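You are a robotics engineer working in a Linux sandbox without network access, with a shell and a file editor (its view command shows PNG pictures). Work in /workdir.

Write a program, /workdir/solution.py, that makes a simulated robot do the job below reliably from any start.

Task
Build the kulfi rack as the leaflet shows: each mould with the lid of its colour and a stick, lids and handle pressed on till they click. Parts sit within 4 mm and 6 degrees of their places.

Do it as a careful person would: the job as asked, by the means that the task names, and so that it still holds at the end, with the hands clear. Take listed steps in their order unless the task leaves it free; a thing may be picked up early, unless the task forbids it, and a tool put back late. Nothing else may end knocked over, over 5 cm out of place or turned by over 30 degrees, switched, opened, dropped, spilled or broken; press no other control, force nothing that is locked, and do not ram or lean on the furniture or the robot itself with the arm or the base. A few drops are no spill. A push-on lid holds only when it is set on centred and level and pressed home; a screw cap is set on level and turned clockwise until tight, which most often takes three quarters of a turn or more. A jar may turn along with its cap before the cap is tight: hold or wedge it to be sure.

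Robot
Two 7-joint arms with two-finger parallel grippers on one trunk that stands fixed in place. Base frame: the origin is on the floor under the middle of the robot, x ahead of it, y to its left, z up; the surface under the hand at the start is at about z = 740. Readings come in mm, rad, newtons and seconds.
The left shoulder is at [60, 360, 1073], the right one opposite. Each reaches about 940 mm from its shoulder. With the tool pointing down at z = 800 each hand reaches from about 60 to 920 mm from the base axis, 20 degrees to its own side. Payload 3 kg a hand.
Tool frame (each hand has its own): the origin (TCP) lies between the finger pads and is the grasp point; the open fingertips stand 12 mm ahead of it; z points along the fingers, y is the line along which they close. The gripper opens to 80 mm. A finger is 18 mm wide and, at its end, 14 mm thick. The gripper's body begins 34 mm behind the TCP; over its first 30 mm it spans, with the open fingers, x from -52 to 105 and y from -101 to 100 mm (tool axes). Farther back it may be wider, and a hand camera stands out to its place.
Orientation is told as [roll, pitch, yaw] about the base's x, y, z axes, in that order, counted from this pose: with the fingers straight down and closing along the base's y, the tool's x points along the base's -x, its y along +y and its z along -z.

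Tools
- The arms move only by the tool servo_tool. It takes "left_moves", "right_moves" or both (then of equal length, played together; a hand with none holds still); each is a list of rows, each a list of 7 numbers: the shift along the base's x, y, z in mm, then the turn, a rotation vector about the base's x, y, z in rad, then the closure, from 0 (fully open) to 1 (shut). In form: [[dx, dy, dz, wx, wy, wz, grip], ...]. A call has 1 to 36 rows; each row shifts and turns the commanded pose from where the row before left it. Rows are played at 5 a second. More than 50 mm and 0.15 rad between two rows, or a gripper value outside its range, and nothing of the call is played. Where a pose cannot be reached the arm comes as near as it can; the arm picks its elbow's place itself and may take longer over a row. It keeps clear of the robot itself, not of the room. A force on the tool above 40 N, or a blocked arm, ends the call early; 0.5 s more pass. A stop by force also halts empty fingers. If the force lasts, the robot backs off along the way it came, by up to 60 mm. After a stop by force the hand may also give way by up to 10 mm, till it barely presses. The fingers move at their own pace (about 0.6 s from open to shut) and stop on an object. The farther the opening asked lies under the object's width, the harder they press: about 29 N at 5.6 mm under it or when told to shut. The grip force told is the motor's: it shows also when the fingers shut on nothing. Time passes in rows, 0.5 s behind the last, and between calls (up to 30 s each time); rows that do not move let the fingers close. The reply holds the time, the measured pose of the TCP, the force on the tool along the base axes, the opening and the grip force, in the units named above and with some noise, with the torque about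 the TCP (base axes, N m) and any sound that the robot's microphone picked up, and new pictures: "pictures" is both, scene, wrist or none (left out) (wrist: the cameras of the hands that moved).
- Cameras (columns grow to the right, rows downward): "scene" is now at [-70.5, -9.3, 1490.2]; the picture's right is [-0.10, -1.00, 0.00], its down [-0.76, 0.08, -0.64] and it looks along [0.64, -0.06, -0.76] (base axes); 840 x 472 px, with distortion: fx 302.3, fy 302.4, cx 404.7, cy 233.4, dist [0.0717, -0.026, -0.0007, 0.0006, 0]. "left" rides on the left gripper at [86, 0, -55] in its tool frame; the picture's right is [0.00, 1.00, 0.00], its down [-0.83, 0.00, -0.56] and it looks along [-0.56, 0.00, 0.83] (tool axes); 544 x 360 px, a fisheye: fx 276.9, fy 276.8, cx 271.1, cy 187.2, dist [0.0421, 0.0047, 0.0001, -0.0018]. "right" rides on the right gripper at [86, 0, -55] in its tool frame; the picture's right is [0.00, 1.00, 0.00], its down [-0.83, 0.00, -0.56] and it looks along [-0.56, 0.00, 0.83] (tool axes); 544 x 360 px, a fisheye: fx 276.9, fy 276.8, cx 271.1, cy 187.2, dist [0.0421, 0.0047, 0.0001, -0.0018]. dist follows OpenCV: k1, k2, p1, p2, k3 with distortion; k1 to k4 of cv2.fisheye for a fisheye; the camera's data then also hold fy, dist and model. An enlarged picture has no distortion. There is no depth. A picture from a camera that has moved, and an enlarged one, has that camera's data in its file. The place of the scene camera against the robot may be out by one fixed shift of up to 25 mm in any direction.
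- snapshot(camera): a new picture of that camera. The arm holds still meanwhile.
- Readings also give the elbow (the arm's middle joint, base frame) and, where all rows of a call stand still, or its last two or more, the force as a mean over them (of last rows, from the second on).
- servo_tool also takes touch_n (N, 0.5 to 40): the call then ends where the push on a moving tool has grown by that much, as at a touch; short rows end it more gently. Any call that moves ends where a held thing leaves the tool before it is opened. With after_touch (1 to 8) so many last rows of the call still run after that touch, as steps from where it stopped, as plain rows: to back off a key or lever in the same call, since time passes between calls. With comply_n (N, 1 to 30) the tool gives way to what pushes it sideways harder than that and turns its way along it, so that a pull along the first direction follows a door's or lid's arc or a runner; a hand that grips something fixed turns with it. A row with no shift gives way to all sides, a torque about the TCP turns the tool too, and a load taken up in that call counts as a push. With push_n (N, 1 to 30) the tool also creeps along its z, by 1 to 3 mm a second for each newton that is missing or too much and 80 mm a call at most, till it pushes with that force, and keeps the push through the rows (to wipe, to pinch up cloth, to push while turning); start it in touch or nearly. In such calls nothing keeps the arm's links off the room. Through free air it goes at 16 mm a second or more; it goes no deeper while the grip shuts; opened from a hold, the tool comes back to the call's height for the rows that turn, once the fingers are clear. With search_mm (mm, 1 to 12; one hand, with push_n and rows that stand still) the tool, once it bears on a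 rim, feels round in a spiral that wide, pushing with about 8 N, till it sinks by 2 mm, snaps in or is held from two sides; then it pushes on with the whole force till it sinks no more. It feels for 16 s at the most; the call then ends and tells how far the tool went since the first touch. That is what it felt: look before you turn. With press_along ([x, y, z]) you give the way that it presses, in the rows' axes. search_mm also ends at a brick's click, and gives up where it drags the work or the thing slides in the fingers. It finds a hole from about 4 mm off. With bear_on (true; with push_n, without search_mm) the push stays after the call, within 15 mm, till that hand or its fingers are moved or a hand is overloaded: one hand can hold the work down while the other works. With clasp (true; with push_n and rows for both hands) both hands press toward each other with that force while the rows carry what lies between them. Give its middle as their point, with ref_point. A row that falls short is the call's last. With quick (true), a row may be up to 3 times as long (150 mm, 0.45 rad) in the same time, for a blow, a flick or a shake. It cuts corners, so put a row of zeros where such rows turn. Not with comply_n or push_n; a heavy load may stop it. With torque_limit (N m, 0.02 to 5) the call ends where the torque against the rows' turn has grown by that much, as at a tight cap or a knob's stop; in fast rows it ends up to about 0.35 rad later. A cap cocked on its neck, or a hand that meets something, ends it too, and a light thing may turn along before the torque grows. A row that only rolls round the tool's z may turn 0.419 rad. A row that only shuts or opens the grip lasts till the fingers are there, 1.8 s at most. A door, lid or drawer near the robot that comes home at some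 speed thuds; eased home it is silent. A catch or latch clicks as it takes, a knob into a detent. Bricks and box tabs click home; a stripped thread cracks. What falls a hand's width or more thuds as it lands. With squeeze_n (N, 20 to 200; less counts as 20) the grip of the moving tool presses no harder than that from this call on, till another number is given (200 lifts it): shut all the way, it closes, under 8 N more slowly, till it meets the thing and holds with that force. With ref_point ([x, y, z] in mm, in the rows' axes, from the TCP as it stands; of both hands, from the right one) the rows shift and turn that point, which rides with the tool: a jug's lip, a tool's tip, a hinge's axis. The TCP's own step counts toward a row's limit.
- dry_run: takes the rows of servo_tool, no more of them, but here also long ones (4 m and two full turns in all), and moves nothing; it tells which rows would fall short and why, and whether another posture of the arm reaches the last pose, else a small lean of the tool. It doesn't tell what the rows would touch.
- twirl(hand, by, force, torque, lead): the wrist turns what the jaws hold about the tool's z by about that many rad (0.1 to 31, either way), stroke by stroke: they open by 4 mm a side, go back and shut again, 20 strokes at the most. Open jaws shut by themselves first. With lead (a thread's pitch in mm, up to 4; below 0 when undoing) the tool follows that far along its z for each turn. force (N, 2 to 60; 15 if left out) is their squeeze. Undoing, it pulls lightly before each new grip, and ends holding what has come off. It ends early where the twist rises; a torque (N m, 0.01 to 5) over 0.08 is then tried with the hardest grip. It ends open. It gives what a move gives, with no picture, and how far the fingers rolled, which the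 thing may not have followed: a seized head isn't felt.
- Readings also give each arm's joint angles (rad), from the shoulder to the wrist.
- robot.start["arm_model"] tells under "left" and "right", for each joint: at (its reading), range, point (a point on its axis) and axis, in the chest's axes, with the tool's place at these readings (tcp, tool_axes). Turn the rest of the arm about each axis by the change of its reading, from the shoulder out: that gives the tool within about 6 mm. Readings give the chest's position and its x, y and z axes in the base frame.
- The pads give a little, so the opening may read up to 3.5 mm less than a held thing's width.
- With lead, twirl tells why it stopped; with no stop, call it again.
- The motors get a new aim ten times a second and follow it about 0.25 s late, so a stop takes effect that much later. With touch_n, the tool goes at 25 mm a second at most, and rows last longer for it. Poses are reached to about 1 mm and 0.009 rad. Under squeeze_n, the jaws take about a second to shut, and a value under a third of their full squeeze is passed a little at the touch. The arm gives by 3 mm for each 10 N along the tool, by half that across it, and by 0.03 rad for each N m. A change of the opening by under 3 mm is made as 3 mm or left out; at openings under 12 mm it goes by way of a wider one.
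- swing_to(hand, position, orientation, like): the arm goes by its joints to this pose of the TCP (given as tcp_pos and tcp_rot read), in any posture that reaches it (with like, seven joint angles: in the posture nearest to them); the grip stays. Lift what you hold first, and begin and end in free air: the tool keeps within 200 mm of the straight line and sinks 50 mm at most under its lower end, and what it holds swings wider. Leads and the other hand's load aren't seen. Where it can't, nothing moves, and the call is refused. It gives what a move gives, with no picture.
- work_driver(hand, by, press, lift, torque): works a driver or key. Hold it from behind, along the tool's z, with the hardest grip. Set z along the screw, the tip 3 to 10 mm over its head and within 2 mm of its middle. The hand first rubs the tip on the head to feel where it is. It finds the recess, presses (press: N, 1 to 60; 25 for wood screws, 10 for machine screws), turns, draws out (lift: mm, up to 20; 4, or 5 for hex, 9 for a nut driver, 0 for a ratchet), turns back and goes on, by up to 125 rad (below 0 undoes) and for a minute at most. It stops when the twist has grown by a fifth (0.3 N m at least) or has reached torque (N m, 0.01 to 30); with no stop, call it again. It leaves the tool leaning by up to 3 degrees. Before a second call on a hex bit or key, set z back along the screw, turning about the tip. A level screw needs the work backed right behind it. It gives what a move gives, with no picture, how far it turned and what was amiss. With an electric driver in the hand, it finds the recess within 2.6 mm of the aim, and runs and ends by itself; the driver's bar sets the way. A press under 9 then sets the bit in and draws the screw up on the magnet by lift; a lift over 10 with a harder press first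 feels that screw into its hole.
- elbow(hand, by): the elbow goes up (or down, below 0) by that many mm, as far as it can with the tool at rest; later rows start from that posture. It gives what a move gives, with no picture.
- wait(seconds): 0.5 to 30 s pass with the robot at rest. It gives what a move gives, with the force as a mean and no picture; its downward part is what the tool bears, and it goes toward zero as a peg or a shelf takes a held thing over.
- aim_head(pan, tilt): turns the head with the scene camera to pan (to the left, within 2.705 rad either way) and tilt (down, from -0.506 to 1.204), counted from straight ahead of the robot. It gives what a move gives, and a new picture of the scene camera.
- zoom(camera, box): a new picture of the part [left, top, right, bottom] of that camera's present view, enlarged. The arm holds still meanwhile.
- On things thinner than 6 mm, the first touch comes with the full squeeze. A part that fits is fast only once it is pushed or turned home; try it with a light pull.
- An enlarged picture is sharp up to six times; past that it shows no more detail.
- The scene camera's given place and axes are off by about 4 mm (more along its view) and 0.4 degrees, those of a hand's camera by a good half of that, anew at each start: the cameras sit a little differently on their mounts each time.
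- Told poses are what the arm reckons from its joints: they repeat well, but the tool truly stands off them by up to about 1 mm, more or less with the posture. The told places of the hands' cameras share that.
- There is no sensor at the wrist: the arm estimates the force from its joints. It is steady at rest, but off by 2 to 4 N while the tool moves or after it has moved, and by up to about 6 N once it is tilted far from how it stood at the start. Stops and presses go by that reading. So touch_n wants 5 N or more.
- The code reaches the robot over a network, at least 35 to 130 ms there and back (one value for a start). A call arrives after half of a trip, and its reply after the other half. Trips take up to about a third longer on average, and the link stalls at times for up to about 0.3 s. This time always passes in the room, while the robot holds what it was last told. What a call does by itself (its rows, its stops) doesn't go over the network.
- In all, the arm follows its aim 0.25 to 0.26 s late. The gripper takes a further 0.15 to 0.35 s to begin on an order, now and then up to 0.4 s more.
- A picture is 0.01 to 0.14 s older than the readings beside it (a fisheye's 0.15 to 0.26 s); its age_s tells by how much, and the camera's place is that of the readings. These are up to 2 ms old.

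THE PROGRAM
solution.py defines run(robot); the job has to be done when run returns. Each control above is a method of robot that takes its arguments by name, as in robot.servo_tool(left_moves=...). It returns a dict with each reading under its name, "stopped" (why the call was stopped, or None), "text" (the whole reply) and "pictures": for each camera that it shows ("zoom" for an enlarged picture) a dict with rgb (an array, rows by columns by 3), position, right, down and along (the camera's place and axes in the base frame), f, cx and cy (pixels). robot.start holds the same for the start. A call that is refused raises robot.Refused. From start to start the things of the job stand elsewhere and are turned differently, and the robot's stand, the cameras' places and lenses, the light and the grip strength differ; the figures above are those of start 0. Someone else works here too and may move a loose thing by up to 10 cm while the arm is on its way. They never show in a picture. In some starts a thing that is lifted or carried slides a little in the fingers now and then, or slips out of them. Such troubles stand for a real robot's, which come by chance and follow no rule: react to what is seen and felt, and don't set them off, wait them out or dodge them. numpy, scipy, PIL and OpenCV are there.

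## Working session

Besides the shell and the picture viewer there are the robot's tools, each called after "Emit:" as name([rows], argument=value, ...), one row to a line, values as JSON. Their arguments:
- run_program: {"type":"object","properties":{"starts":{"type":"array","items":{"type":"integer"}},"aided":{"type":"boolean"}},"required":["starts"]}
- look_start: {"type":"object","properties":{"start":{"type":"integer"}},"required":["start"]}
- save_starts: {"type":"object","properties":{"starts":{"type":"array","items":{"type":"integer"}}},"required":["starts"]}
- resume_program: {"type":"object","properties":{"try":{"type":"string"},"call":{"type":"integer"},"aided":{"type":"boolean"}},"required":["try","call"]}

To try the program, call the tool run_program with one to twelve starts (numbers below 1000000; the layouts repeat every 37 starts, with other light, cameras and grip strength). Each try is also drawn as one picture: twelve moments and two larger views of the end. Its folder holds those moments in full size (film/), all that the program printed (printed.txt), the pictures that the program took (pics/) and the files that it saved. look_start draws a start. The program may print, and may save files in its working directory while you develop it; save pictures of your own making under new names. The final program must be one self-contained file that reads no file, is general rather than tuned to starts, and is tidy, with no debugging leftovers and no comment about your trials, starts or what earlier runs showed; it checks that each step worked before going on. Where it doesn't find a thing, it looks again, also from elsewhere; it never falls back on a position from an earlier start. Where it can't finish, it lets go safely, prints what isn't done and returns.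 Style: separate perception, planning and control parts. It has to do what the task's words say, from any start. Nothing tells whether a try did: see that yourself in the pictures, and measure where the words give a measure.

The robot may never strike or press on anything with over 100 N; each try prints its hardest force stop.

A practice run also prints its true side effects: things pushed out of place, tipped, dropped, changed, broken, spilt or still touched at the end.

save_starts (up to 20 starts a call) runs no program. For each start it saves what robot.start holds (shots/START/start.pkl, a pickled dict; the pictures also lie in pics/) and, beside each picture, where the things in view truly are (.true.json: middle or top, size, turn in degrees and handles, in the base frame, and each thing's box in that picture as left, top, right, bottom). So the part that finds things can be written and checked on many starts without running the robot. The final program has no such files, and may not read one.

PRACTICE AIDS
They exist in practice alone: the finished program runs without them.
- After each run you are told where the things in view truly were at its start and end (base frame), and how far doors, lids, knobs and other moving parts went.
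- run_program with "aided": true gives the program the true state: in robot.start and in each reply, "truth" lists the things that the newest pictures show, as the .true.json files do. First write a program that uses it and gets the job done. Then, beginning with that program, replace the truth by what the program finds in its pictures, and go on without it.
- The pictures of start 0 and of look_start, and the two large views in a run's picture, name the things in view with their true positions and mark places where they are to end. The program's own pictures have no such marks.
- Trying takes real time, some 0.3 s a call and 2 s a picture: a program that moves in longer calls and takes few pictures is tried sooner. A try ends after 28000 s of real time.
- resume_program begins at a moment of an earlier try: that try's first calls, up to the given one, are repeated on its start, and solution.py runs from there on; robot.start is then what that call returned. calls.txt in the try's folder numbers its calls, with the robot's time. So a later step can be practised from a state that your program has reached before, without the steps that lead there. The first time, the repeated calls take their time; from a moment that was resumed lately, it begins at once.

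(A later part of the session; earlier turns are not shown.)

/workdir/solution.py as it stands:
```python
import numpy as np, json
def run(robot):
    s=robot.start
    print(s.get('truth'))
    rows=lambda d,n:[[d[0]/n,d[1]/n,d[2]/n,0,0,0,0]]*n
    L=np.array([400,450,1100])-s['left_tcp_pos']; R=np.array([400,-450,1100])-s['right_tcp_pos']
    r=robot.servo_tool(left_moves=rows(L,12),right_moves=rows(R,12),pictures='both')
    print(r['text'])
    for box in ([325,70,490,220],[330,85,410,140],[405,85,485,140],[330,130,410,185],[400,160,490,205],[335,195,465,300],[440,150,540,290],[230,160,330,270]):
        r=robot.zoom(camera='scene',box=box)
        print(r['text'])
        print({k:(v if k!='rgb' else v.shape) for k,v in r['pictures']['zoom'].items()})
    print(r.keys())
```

Emit:
run_program(starts=[5], aided=true)

```text
start 5: the program ran to its end; ended at 4 s after 9 calls; force stops 0; side effects: none; picture: runs/004_start5/film.png
truly, at the start (base frame, mm): kulfi rack base middle [590.0, 39.0, 753.0], turned -101.0 degrees; rack post middle [610.0, -167.0, 782.0], turned -90.0 degrees; rack post middle [610.0, -239.0, 782.0], turned -90.0 degrees; holed deck middle [420.0, 25.0, 762.0], turned -100.0 degrees; orange kulfi mould middle [545.0, 275.0, 782.0], turned -52.0 degrees; bamboo stick middle [650.0, -149.0, 810.0], turned -90.0 degrees; green kulfi mould middle [651.0, 323.0, 782.0], turned 30.0 degrees; bamboo stick middle [650.0, -185.0, 810.0], turned -90.0 degrees; pink kulfi mould middle [444.0, 277.0, 782.0], turned 163.0 degrees; bamboo stick middle [650.0, -221.0, 810.0], turned -90.0 degrees; purple kulfi mould middle [568.0, 365.0, 782.0], turned 117.0 degrees; bamboo stick middle [650.0, -257.0, 810.0], turned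 -90.0 degrees; orange mould lid middle [403.0, -259.0, 749.0], turned -142.0 degrees; green mould lid middle [425.0, -186.0, 749.0], turned -95.0 degrees; pink mould lid middle [509.0, -259.0, 749.0], turned 146.0 degrees; purple mould lid middle [534.0, -182.0, 749.0], turned 18.0 degrees
truly, at the end (base frame, mm): kulfi rack base middle [590.0, 39.0, 753.0], turned -101.0 degrees; rack post middle [610.0, -167.0, 782.0], turned -90.0 degrees; rack post middle [610.0, -239.0, 782.0], turned -90.0 degrees; holed deck middle [420.0, 25.0, 762.0], turned -100.0 degrees; orange kulfi mould middle [545.0, 275.0, 782.0], turned -52.0 degrees; bamboo stick middle [650.0, -149.0, 810.0], turned -90.0 degrees; green kulfi mould middle [651.0, 323.0, 782.0], turned 30.0 degrees; bamboo stick middle [650.0, -185.0, 810.0], turned -90.0 degrees; pink kulfi mould middle [444.0, 277.0, 782.0], turned 163.0 degrees; bamboo stick middle [650.0, -221.0, 810.0], turned -90.0 degrees; purple kulfi mould middle [568.0, 365.0, 782.0], turned 117.0 degrees; bamboo stick middle [650.0, -257.0, 810.0], turned -90.0 degrees; orange mould lid middle [403.0, -259.0, 749.0], turned -142.0 degrees; green mould lid middle [425.0, -186.0, 749.0], turned -95.0 degrees; pink mould lid middle [509.0, -259.0, 749.0], turned 146.0 degrees; purple mould lid middle [534.0, -182.0, 749.0], turned 18.0 degrees
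   ]), 'down': array([-0.7609, -0.0044, -0.6488]), 'along': array([ 0.6488,  0.0038, -0.7609]), 'f': 1153.4, 'cx': 411.1, 'cy': 517.3, 'age_s': 0.097, 'rgb': (475, 840, 3)}
8.81 times; it has an f, cx and cy of its own
{'position': array([-6.9800e+01,  5.0000e-01,  1.4907e+03]), 'right': array([ 0.0058, -1.    ,  0.    ]), 'down': array([-0.7609, -0.0044, -0.6489]), 'along': array([ 0.6489,  0.0038, -0.7609]), 'f': 3160.7, 'cx': 723.3, 'cy': 1290.4, 'age_s': 0.124, 'rgb': (475, 840, 3)}
8.79 times; it has an f, cx and cy of its own
{'position': array([-6.9700e+01,  5.0000e-01,  1.4908e+03]), 'right': array([ 0.0058, -1.    ,  0.    ]), 'down': array([-0.7609, -0.0044, -0.6489]), 'along': array([ 0.6488,  0.0038, -0.7609]), 'f': 3156.1, 'cx': 68.8, 'cy': 1288.5, 'age_s': 0.117, 'rgb': (475, 840, 3)}
8.69 times; it has an f, cx and cy of its own
{'position': array([-6.9500e+01,  6.0000e-01,  1.4908e+03]), 'right': array([ 0.0058, -1.    ,  0.    ]), 'down': array([-0.761 , -0.0044, -0.6488]), 'along': array([ 0.6488,  0.0038, -0.761 ]), 'f': 3119.3, 'cx': 720.0, 'cy': 893.0, 'age_s': 0.121, 'rgb': (475, 840, 3)}
9.38 times; it has an f, cx and cy of its own
{'position': array([-6.9500e+01,  6.0000e-01,  1.4908e+03]), 'right': array([ 0.0058, -1.    ,  0.    ]), 'down': array([-0.7609, -0.0044, -0.6488]), 'along': array([ 0.6488,  0.0038, -0.761 ]), 'f': 3366.2, 'cx': 43.9, 'cy': 712.3, 'age_s': 0.114, 'rgb': (475, 840, 3)}
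4.53 times; it has an f, cx and cy of its own
{'position': array([-6.9600e+01,  6.0000e-01,  1.4908e+03]), 'right': array([ 0.0058, -1.    ,  0.    ]), 'down': array([-0.7609, -0.0044, -0.6488]), 'along': array([ 0.6488,  0.0038, -0.7609]), 'f': 1624.7, 'cx': 441.1, 'cy': 173.7, 'age_s': 0.108, 'rgb': (475, 840, 3)}
3.40 times; it has an f, cx and cy of its own
{'position': array([-6.9600e+01,  5.0000e-01,  1.4908e+03]), 'right': array([ 0.0058, -1.    ,  0.    ]), 'down': array([-0.7609, -0.0044, -0.6488]), 'along': array([ 0.6488,  0.0038, -0.7609]), 'f': 1221.8, 'cx': 132.2, 'cy': 282.4, 'age_s': 0.098, 'rgb': (475, 840, 3)}
4.34 times; it has an f, cx and cy of its own
{'position': array([-6.9500e+01,  5.0000e-01,  1.4908e+03]), 'right': array([ 0.0058, -1.    ,  0.    ]), 'down': array([-0.7609, -0.0044, -0.6488]), 'along': array([ 0.6488,  0.0038, -0.761 ]), 'f': 1556.2, 'cx': 954.4, 'cy': 316.3, 'age_s': 0.102, 'rgb': (475, 840, 3)}
dict_keys(['stopped', 'text', '4.34 times; it has an f, cx and cy of its own', 'truth', 'pictures'])
```

```bash
cd /workdir; ls -R runs/004_start5 | head -50; cat runs/004_start5/calls.txt; sed -n 2,30p runs/004_start5/printed.txt | cut -c1-300
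```

```text
runs/004_start5:
calls.txt
film
film.png
pics
printed.txt
solution.py

runs/004_start5/film:
00_0s.png
01_0s.png
02_0s.png
03_3s.png
04_3s.png
05_3s.png
06_3s.png
07_3s.png
08_3s.png
09_4s.png
10_4s.png
11_4s.png

runs/004_start5/pics:
000_left.json
000_left.png
000_right.json
000_right.png
000_scene.json
000_scene.png
001_left.json
001_left.png
001_right.json
001_right.png
001_scene.json
001_scene.png
002_zoom.json
002_zoom.png
003_zoom.json
003_zoom.png
004_zoom.json
004_zoom.png
005_zoom.json
005_zoom.png
006_zoom.json
006_zoom.png
007_zoom.json
007_zoom.png
008_zoom.json
008_zoom.png
009_zoom.json
1 3.0 s servo_tool
2 3.0 s zoom
3 3.1 s zoom
4 3.1 s zoom
5 3.2 s zoom
6 3.3 s zoom
7 3.3 s zoom
8 3.4 s zoom
9 3.5 s zoom
time_s: 3.0
left_tcp_pos: [399.2, 449.4, 1099.2]
left_tcp_rot: [-0.004, -0.002, 0.0]
left_wrist_force: [0.7, 0.3, 1.5]
left_wrist_torque: [-0.02, 0.13, -0.06]
left_finger_gap: 80.1
left_finger_force: 0.1
left_joint angles: [-0.03, -0.66, -0.202, 2.602, -0.129, 1.19, -0.141]
left_elbow: [-69.9, 373.0, 1372.0]
right_tcp_pos: [400.5, -449.5, 1099.5]
right_tcp_rot: [0.002, 0.0, 0.002]
right_wrist_force: [-0.6, 1.4, 0.5]
right_wrist_torque: [-0.06, -0.12, 0.1]
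right_finger_gap: 80.1
right_finger_force: 0.0
right_joint angles: [-0.089, -0.649, -0.148, 2.599, -0.094, 1.187, -0.173]
right_elbow: [-66.1, -360.9, 1373.9]
left joints allow a turn about the tool's z of: [4.363, -3.316]
right joints allow a turn about the tool's z of: [3.316, -4.363]
chest position: [0.0, -0.0, 1073.0]
chest axes: [[1.0, 0.0, -0.0002], [0.0, 1.0, 0.0], [0.0002, 0.0, 1.0]]
head pan, tilt: [0.005, 0.864]
3.21 times; it has an f, cx and cy of its own
{'position': array([-6.9600e+01,  6.0000e-01,  1.4908e+03]), 'right': array([ 0.0058, -1.    ,  0.    ]), 'down': array([-0.7609, -0.0044, -0.6488]), 'along': array([ 0.6488,  0.0038, -0.7609]), 'f': 1153.4, 'cx': 411.1, 'cy': 517.3, 'age_s': 0.097, 'rgb': (475, 840, 3)}
8.81 times; it has an f, cx and cy of its own
{'position': array([-6.9800e+01,  5.0000e-01,  1.4907e+03]), 'right': array([ 0.0058, -1.    ,  0.    ]), 'down': array([-0.7609, -0.0044, -0.6489]), 'along': array([ 0.6489,  0.0038, -0.7609]), 'f': 3160.7, 'cx': 723.3, 'cy': 1290.4, 'age_s': 0.124, 'rgb': (475, 840, 3)}
8.79 times; it has an f, cx and cy of its own
{'position': array([-6.9700e+01,  5.0000e-01,  1.4908e+03]), 'right': array([ 0.0058, -1.    ,  0.    ]), 'down': array([-0.7609, -0.0044, -0.6489]), 'along': array([ 0.6488,  0.0038, -0.7609]), 'f': 3156.1, 'cx': 68.8, 'cy': 1288.5, 'age_s': 0.117, 'rgb': (475, 840, 3)}
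8.69 times; it has an f, cx and cy of its own
```

View /workdir/runs/004_start5/film.png

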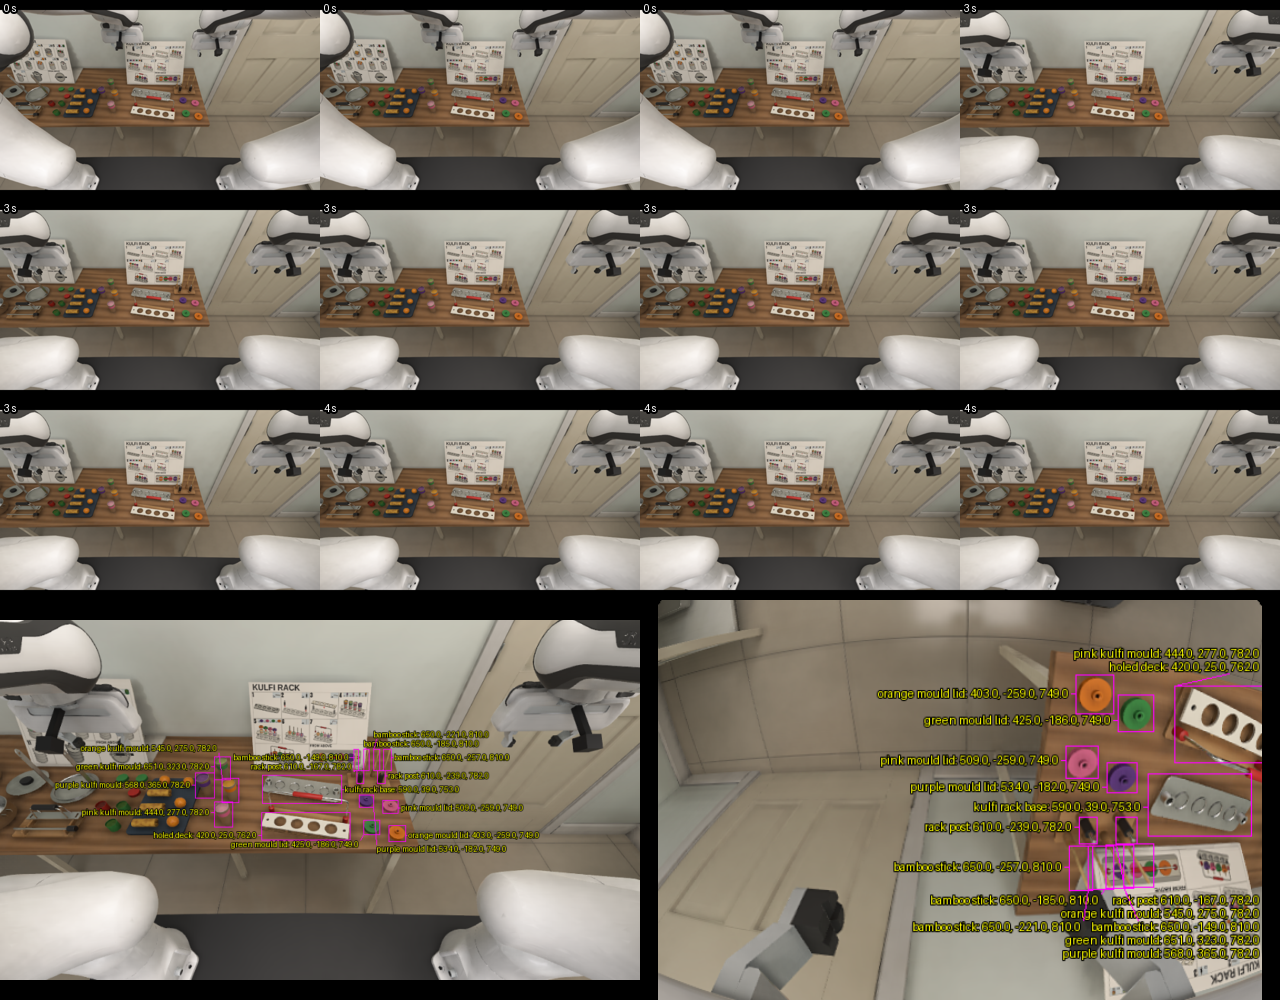

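```bash
cd /workdir; cat > mont.py <<'E'
import sys,cv2,numpy as np
def mont(files,out,cols=2,scale=1.0,label=True):
    ims=[cv2.imread(f) if isinstance(f,str) else f for f in files]
    ims=[cv2.resize(i,None,fx=scale,fy=scale,interpolation=cv2.INTER_AREA if scale<1 else cv2.INTER_CUBIC) if scale!=1 else i.copy() for i in ims]
    h=max(i.shape[0] for i in ims); w=max(i.shape[1] for i in ims)
    rows=(len(ims)+cols-1)//cols
    M=np.zeros((rows*h,cols*w,3),np.uint8)
    for k,i in enumerate(ims):
        if label and isinstance(files[k],str): cv2.putText(i,files[k].split('/')[-1][:-4],(3,14),0,0.45,(0,255,255),1)
        M[k//cols*h:k//cols*h+i.shape[0],k%cols*w:k%cols*w+i.shape[1]]=i
    cv2.imwrite(out,M)
if __name__=='__main__':
    mont(sys.argv[4:],sys.argv[1],int(sys.argv[2]),float(sys.argv[3]))
E
P=runs/004_start5/pics; python3 mont.py pics/a.png 2 1 $P/00[3-6]_zoom.png; python3 mont.py pics/b.png 2 1 $P/00[2789]_zoom.png
```

```text
(no output)
```

View /workdir/pics/a.png

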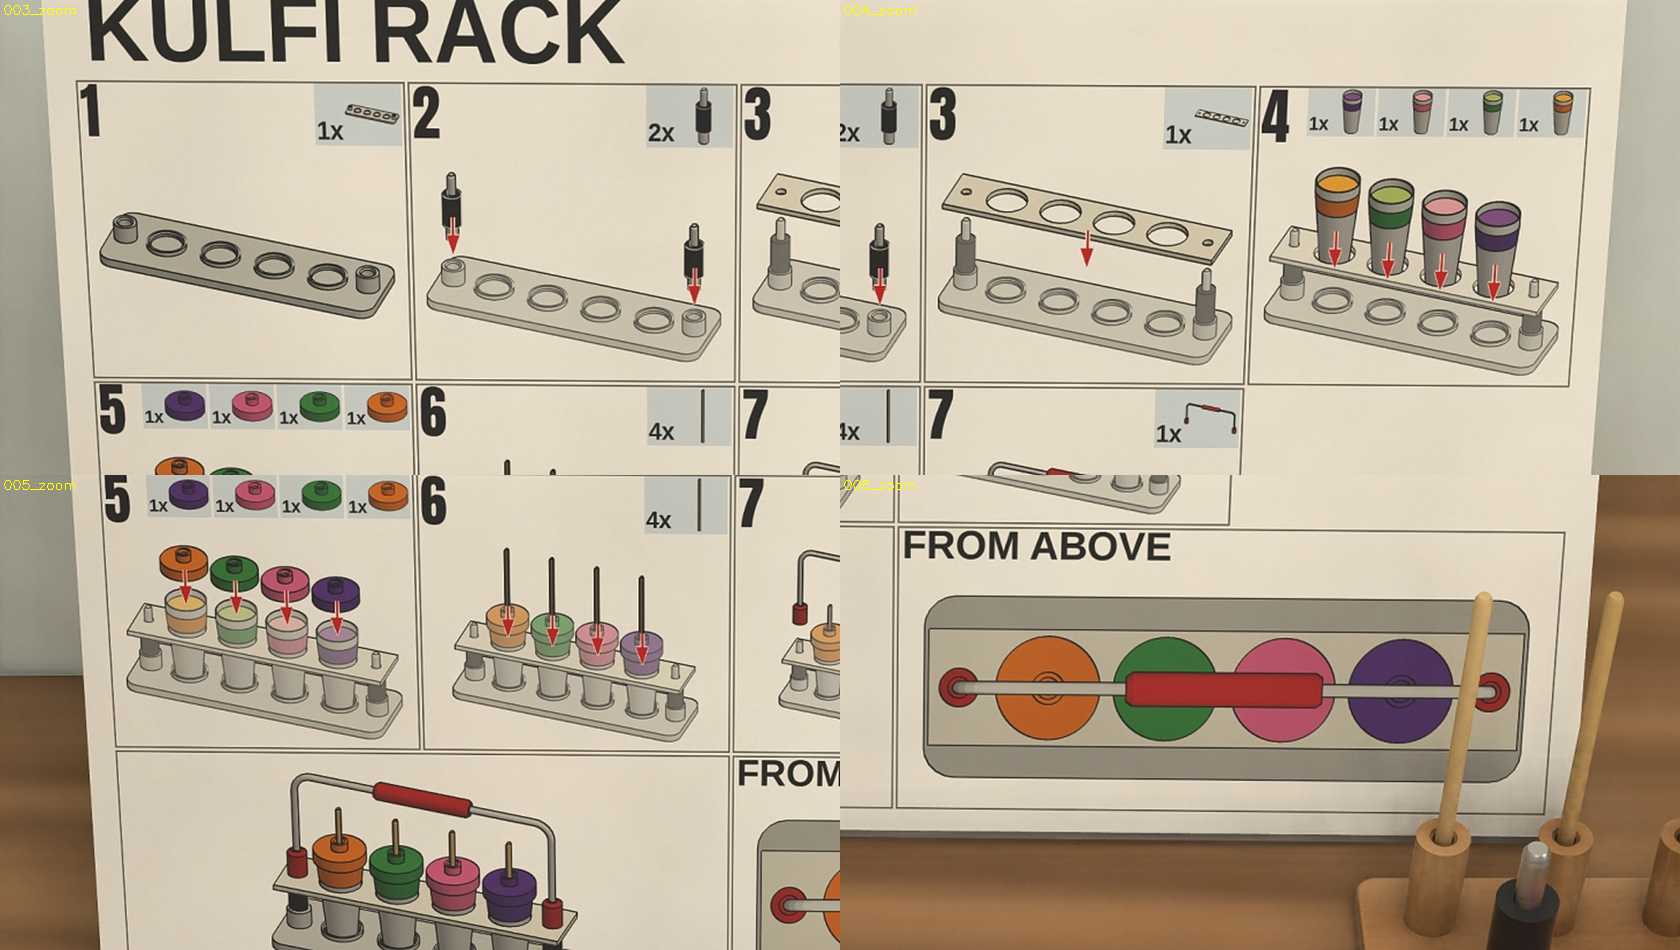

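View /workdir/pics/b.png

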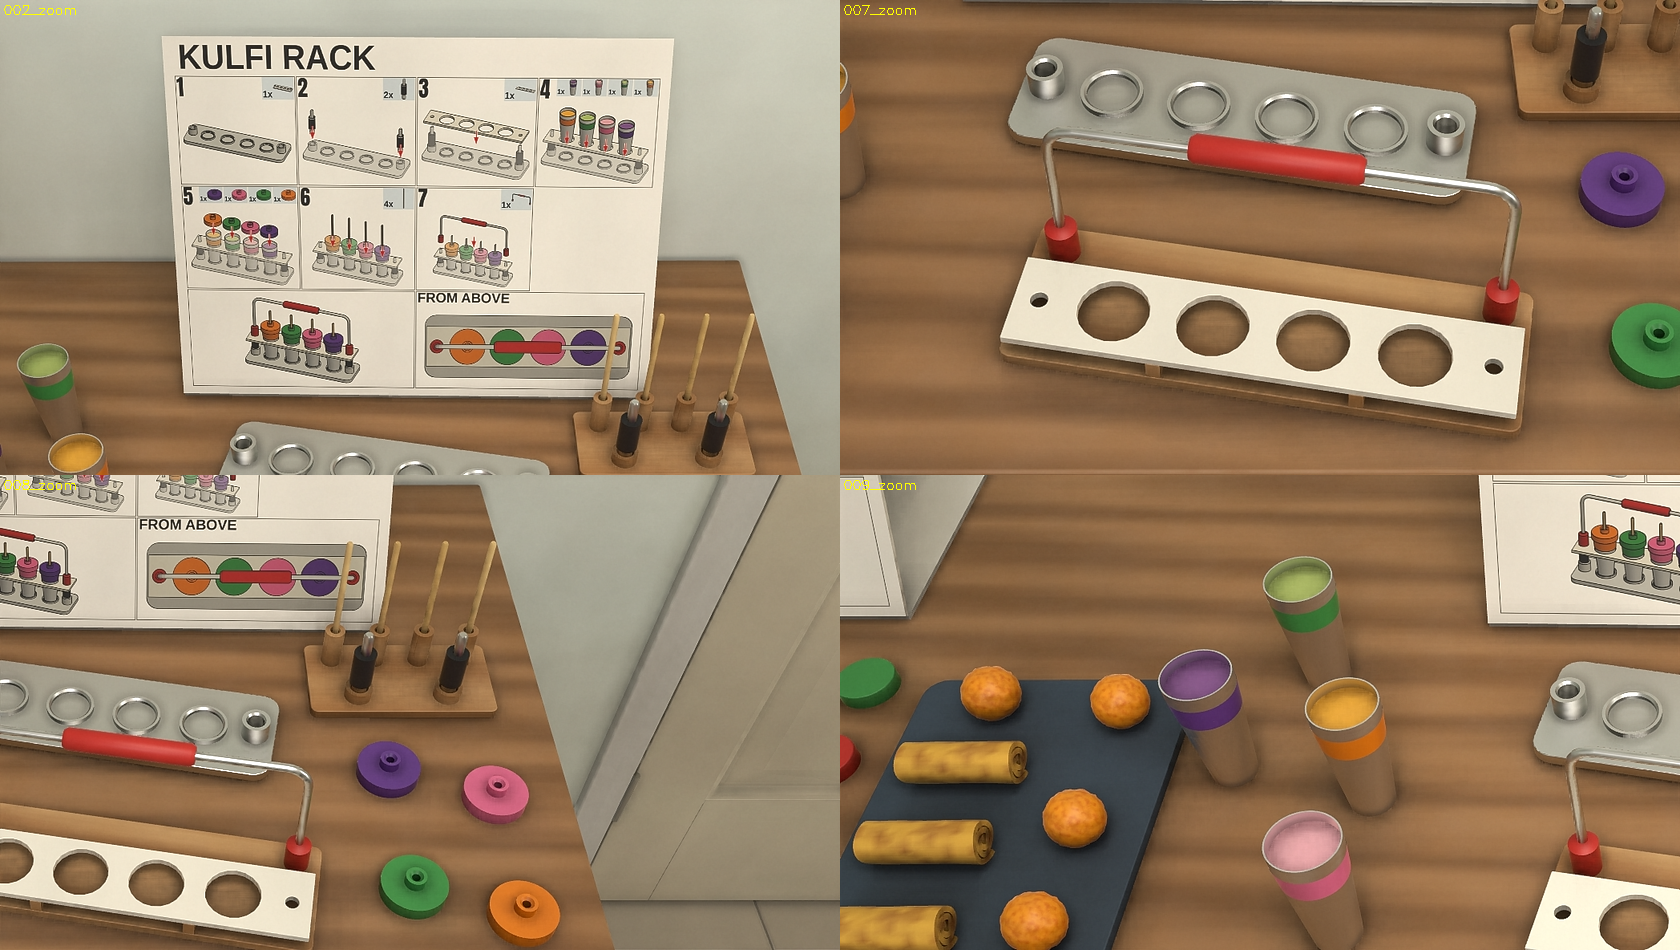

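View /workdir/pics/m12.png

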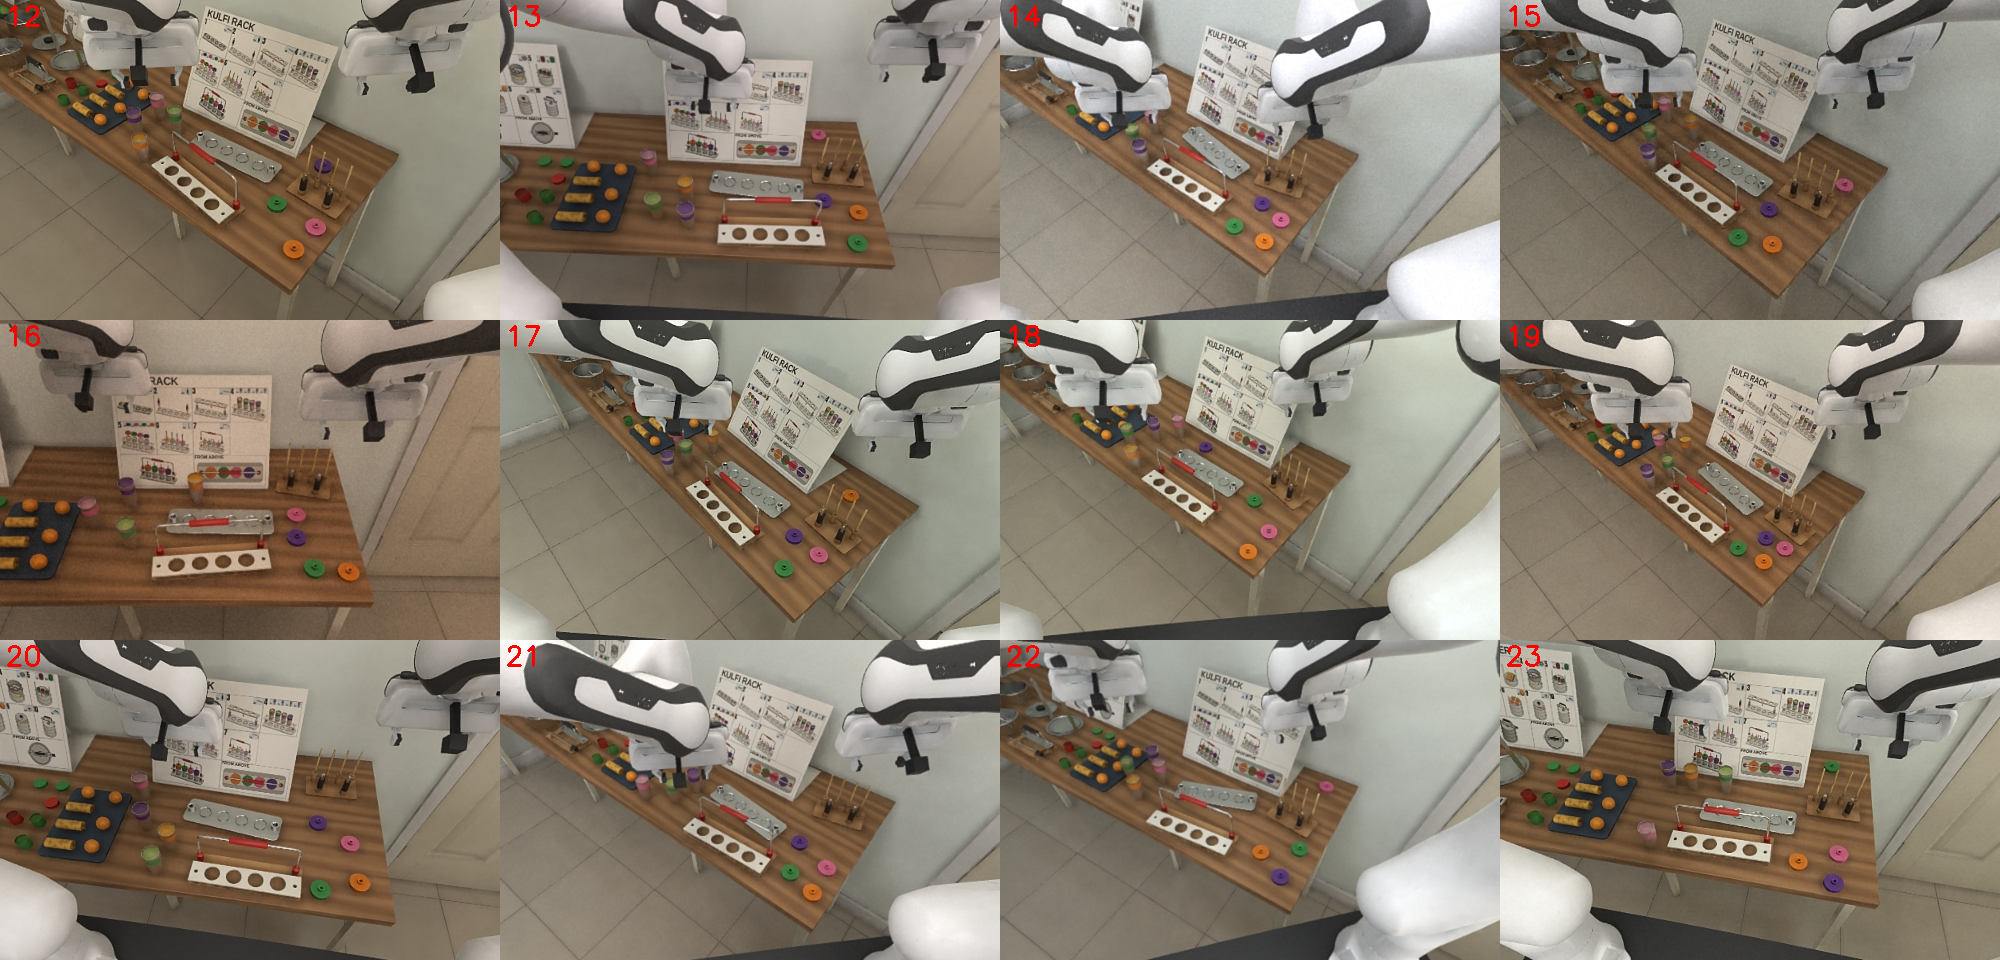

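View /workdir/pics/m24.png

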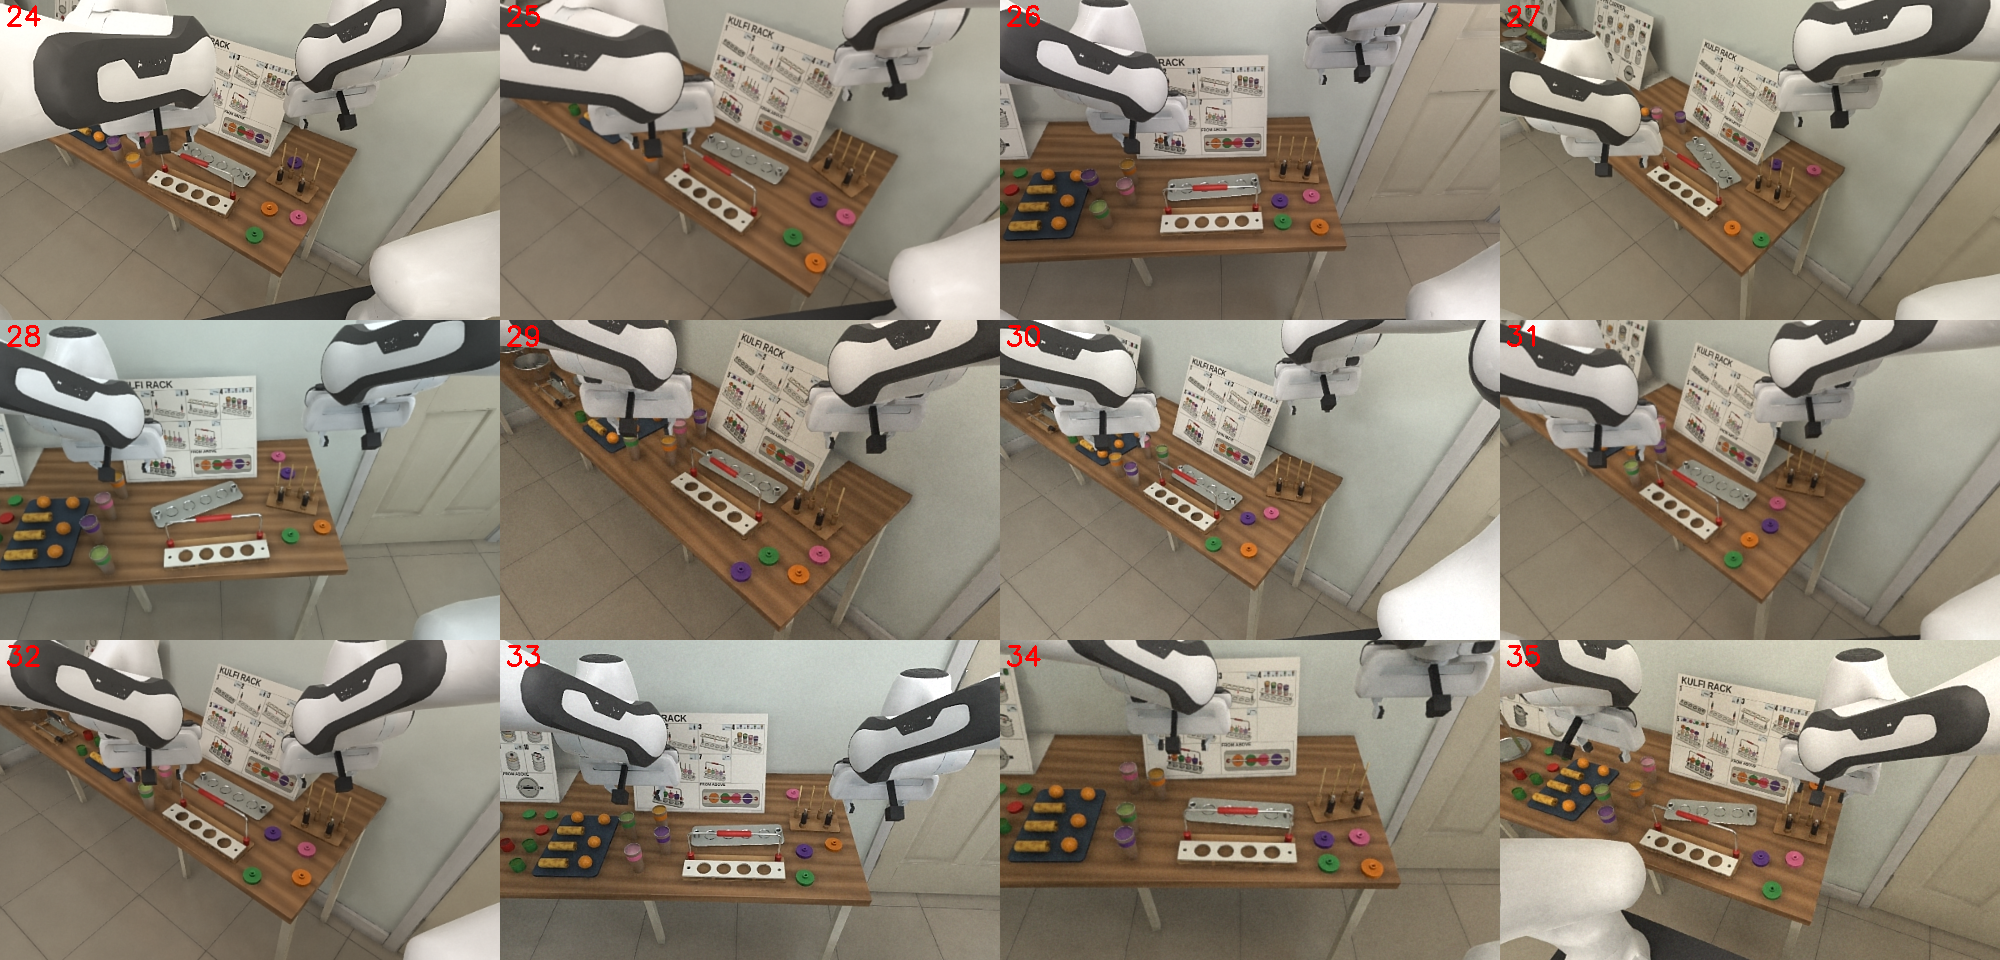

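```bash
cd /workdir; mkdir -p dev; cat > dev/lib0.py <<'E'
import numpy as np, json, pickle, cv2
from scipy.spatial.transform import Rotation as Rot
R0=np.diag([-1.,1,-1])
def rpy2R(r): return Rot.from_euler('xyz',r).as_matrix()@R0
def toolR(yaw,pitch=0,roll=0): return Rot.from_euler('xyz',[roll,pitch,yaw]).as_matrix()@R0
class X:
    def __init__(s,robot):
        s.r=robot; s.last=robot.start; s.g={'left':0,'right':0}
    def pose(s,h): return np.array(s.last[h+'_tcp_pos']),rpy2R(s.last[h+'_tcp_rot'])
    def go(s,h,p,R=None,g=None,step=40,hold=0,**kw):
        p0,Ra=s.pose(h)
        if R is None: R=Ra
        if g is not None: s.g[h]=g
        d=np.array(p)-p0; w=Rot.from_matrix(R@Ra.T).as_rotvec()
        n=int(max(1,np.ceil(np.linalg.norm(d)/step),np.ceil(np.linalg.norm(w)/0.13)))
        rows=[[*map(float,d/n),*map(float,w/n),s.g[h]]]*n+[[0,0,0,0,0,0,s.g[h]]]*hold
        s.last=s.r.servo_tool(**{h+'_moves':rows},**kw)
        p1,R1=s.pose(h)
        print(h,'go',np.round(p,1),'err',np.round(p1-p,1),np.round(Rot.from_matrix(R1@R.T).as_rotvec(),3),'F',s.last[h+'_wrist_force'],'gap',s.last[h+'_finger_gap'],s.last['stopped'],s.last['time_s'])
        return s.last
    def zoom(s,cam,box):
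        return s.r.zoom(camera=cam,box=box)['pictures']['zoom']
E
cat dev/lib0.py - > solution.py <<'E'
def run(robot):
    x=X(robot)
    x.go('left',[400,450,1100])
    x.go('right',[500,0,1000],toolR(0))
    x.go('right',[440,25,930],toolR(-0.17),pictures='wrist')
    for b in ([0,0,272,180],[272,0,544,180],[0,100,272,280],[272,100,544,280],[136,50,408,230]): x.zoom('right',b)
    x.go('right',[600,39,930],toolR(-0.17),pictures='wrist')
    x.go('right',[600,120,900],toolR(-0.17),pictures='wrist')
    for b in ([200,50,400,180],[300,50,500,180]): x.zoom('right',b)
    x.go('right',[600,120,950],toolR(-0.17))
    x.go('right',[560,-200,950],toolR(0))
    x.go('right',[560,-200,860],toolR(0,-0.5),pictures='wrist')
    for b in ([136,50,408,230],[136,0,408,180]): x.zoom('right',b)
    x.go('right',[450,-100,1000],toolR(0))
    # look at right hand with the left camera
    x.go('left',[450,250,1050],toolR(-1.571,-0.9),pictures='both')
    x.zoom('left',[136,50,408,230])
    x.go('right',[450,-100,1000],toolR(1.571),pictures='both')
    x.zoom('left',[136,50,408,230])
    x.zoom('right',[100,230,444,360])
    for i in range(6):
        p,R=x.pose('right'); x.go('right',[450,-100,1000],toolR(1.571))
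    print(x.last['text'])
E
```

```text
(no output)
```

Emit:
run_program(starts=[5])

```text
start 5: the program ran to its end; ended at 30 s after 29 calls; force stops 0; side effects: none; picture: runs/005_start5/film.png
truly, at the start (base frame, mm): kulfi rack base middle [590.0, 39.0, 753.0], turned -101.0 degrees; rack post middle [610.0, -167.0, 782.0], turned -90.0 degrees; rack post middle [610.0, -239.0, 782.0], turned -90.0 degrees; holed deck middle [420.0, 25.0, 762.0], turned -100.0 degrees; orange kulfi mould middle [545.0, 275.0, 782.0], turned -52.0 degrees; bamboo stick middle [650.0, -149.0, 810.0], turned -90.0 degrees; green kulfi mould middle [651.0, 323.0, 782.0], turned 30.0 degrees; bamboo stick middle [650.0, -185.0, 810.0], turned -90.0 degrees; pink kulfi mould middle [444.0, 277.0, 782.0], turned 163.0 degrees; bamboo stick middle [650.0, -221.0, 810.0], turned -90.0 degrees; purple kulfi mould middle [568.0, 365.0, 782.0], turned 117.0 degrees; bamboo stick middle [650.0, -257.0, 810.0], turned -90.0 degrees; orange mould lid middle [403.0, -259.0, 749.0], turned -142.0 degrees; green mould lid middle [425.0, -186.0, 749.0], turned -95.0 degrees; pink mould lid middle [509.0, -259.0, 749.0], turned 146.0 degrees; purple mould lid middle [534.0, -182.0, 749.0], turned 18.0 degrees
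truly, at the end (base frame, mm): kulfi rack base middle [590.0, 39.0, 753.0], turned -101.0 degrees; rack post middle [610.0, -167.0, 782.0], turned -90.0 degrees; rack post middle [610.0, -239.0, 782.0], turned -90.0 degrees; holed deck middle [420.0, 25.0, 762.0], turned -100.0 degrees; orange kulfi mould middle [545.0, 275.0, 782.0], turned -52.0 degrees; bamboo stick middle [650.0, -149.0, 810.0], turned -90.0 degrees; green kulfi mould middle [651.0, 323.0, 782.0], turned 30.0 degrees; bamboo stick middle [650.0, -185.0, 810.0], turned -90.0 degrees; pink kulfi mould middle [444.0, 277.0, 782.0], turned 163.0 degrees; bamboo stick middle [650.0, -221.0, 810.0], turned -90.0 degrees; purple kulfi mould middle [568.0, 365.0, 782.0], turned 117.0 degrees; bamboo stick middle [650.0, -257.0, 810.0], turned -90.0 degrees; orange mould lid middle [403.0, -259.0, 749.0], turned -142.0 degrees; green mould lid middle [425.0, -186.0, 749.0], turned -95.0 degrees; pink mould lid middle [509.0, -259.0, 749.0], turned 146.0 degrees; purple mould lid middle [534.0, -182.0, 749.0], turned 18.0 degrees
go [ 500    0 1000] err [-0.8 -0.1  0.2] [-0.003  0.     0.   ] F [-0.7, -0.3, 1.6] gap 80.1 None 5.2
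right go [440  25 930] err [ 0.1  0.6 -0.1] [ 0.002 -0.     0.003] F [-0.5, 2.5, 2.3] gap 80.1 None 6.4
right go [600  39 930] err [ 0.4 -0.6  0.4] [0.003 0.005 0.003] F [-1.8, 0.5, 1.6] gap 80.1 None 8.3
right go [600 120 900] err [-0.2  0.4 -0.2] [-0.001 -0.003 -0.01 ] F [-0.1, 1.5, 0.7] gap 80.1 None 9.5
right go [600 120 950] err [0.  0.  0.1] [ 0.001 -0.005  0.001] F [0.3, 2.4, 1.0] gap 80.1 None 10.6
right go [ 560 -200  950] err [ 0.5 -1.3 -0.6] [0.002 0.    0.005] F [-0.3, 2.6, 1.2] gap 80.1 None 12.9
right go [ 560 -200  860] err [0.4 0.  1.3] [-0.004  0.001 -0.009] F [-1.2, 1.2, 1.2] gap 80.1 None 14.6
right go [ 450 -100 1000] err [ 1.5  0.3 -0.5] [ 0.007 -0.003  0.007] F [-0.9, 0.0, 0.8] gap 80.1 None 17.4
left go [ 450  250 1050] err [-1.   0.8 -0.6] [-0.001  0.006  0.001] F [-2.7, 1.2, -0.6] gap 80.1 None 21.4
right go [ 450 -100 1000] err [-1.2  1.1  0.2] [-0.004  0.002 -0.002] F [-1.3, 1.1, 0.7] gap 80.1 None 25.4
right go [ 450 -100 1000] err [ 0.  -0.5  0.1] [-0.004 -0.007 -0.002] F [-0.2, 2.1, -0.2] gap 80.1 None 26.4
right go [ 450 -100 1000] err [0.3 0.5 0.4] [ 0.005  0.002 -0.002] F [-0.4, 1.6, -0.1] gap 80.1 None 27.1
right go [ 450 -100 1000] err [ 0.1 -0.3  0.4] [-0.002  0.002  0.005] F [-0.6, 2.3, 0.2] gap 80.1 None 27.9
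right go [ 450 -100 1000] err [-1.  -0.2 -1.1] [ 0.     0.    -0.006] F [-0.9, 1.9, 1.5] gap 80.1 None 28.6
right go [ 450 -100 1000] err [ 1.  -0.1  0.9] [0.    0.    0.003] F [0.1, 1.5, 0.5] gap 80.1 None 29.4
right go [ 450 -100 1000] err [-0.1 -0.2 -0.3] [0.    0.    0.003] F [-0.9, 0.9, 0.4] gap 80.1 None 30.1
time_s: 30.1
left_tcp_pos: [449.0, 250.7, 1049.3]
left_tcp_rot: [-0.01, -0.901, -1.562]
left_wrist_force: [-2.6, 1.8, -1.0]
left_wrist_torque: [0.1, -0.07, 0.31]
left_finger_gap: 80.1
left_finger_force: 0.1
left_joint angles: [1.028, -0.721, -1.037, 2.679, 0.401, 0.827, -1.74]
left_elbow: [28.9, 548.1, 1338.0]
right_tcp_pos: [449.9, -100.2, 999.7]
right_tcp_rot: [0.0, 0.0, 1.574]
right_wrist_force: [-0.9, 0.9, 0.4]
right_wrist_torque: [-0.15, -0.09, 0.03]
right_finger_gap: 80.1
right_finger_force: 0.0
right_joint angles: [0.614, -0.141, -0.026, 2.429, -0.005, 0.853, -0.983]
right_elbow: [91.9, -340.0, 1397.1]
right joints allow a turn about the tool's z of: [2.967, -2.618]
chest position: [-0.2, -0.0, 1073.0]
chest axes: [[1.0, 0.0, 0.0], [0.0, 1.0, 0.0], [0.0, 0.0, 1.0]]
head pan, tilt: [0.005, 0.864]
```

```bash
cd /workdir; P=runs/005_start5/pics; ls $P | grep png | tr '\n' ' '; python3 mont.py pics/a.png 3 1 $(ls $P/*.png | sed -n 4,15p);  python3 mont.py pics/b.png 3 1 $(ls $P/*.png | sed -n 16,30p)
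```

```text
000_left.png 000_right.png 000_scene.png 004_right.png 005_zoom.png 006_zoom.png 007_zoom.png 008_zoom.png 009_zoom.png 010_right.png 011_right.png 012_zoom.png 013_zoom.png 017_right.png 018_zoom.png 019_zoom.png 022_left.png 022_scene.png 023_zoom.png 024_right.png 024_scene.png 025_zoom.png 026_zoom.png 
```

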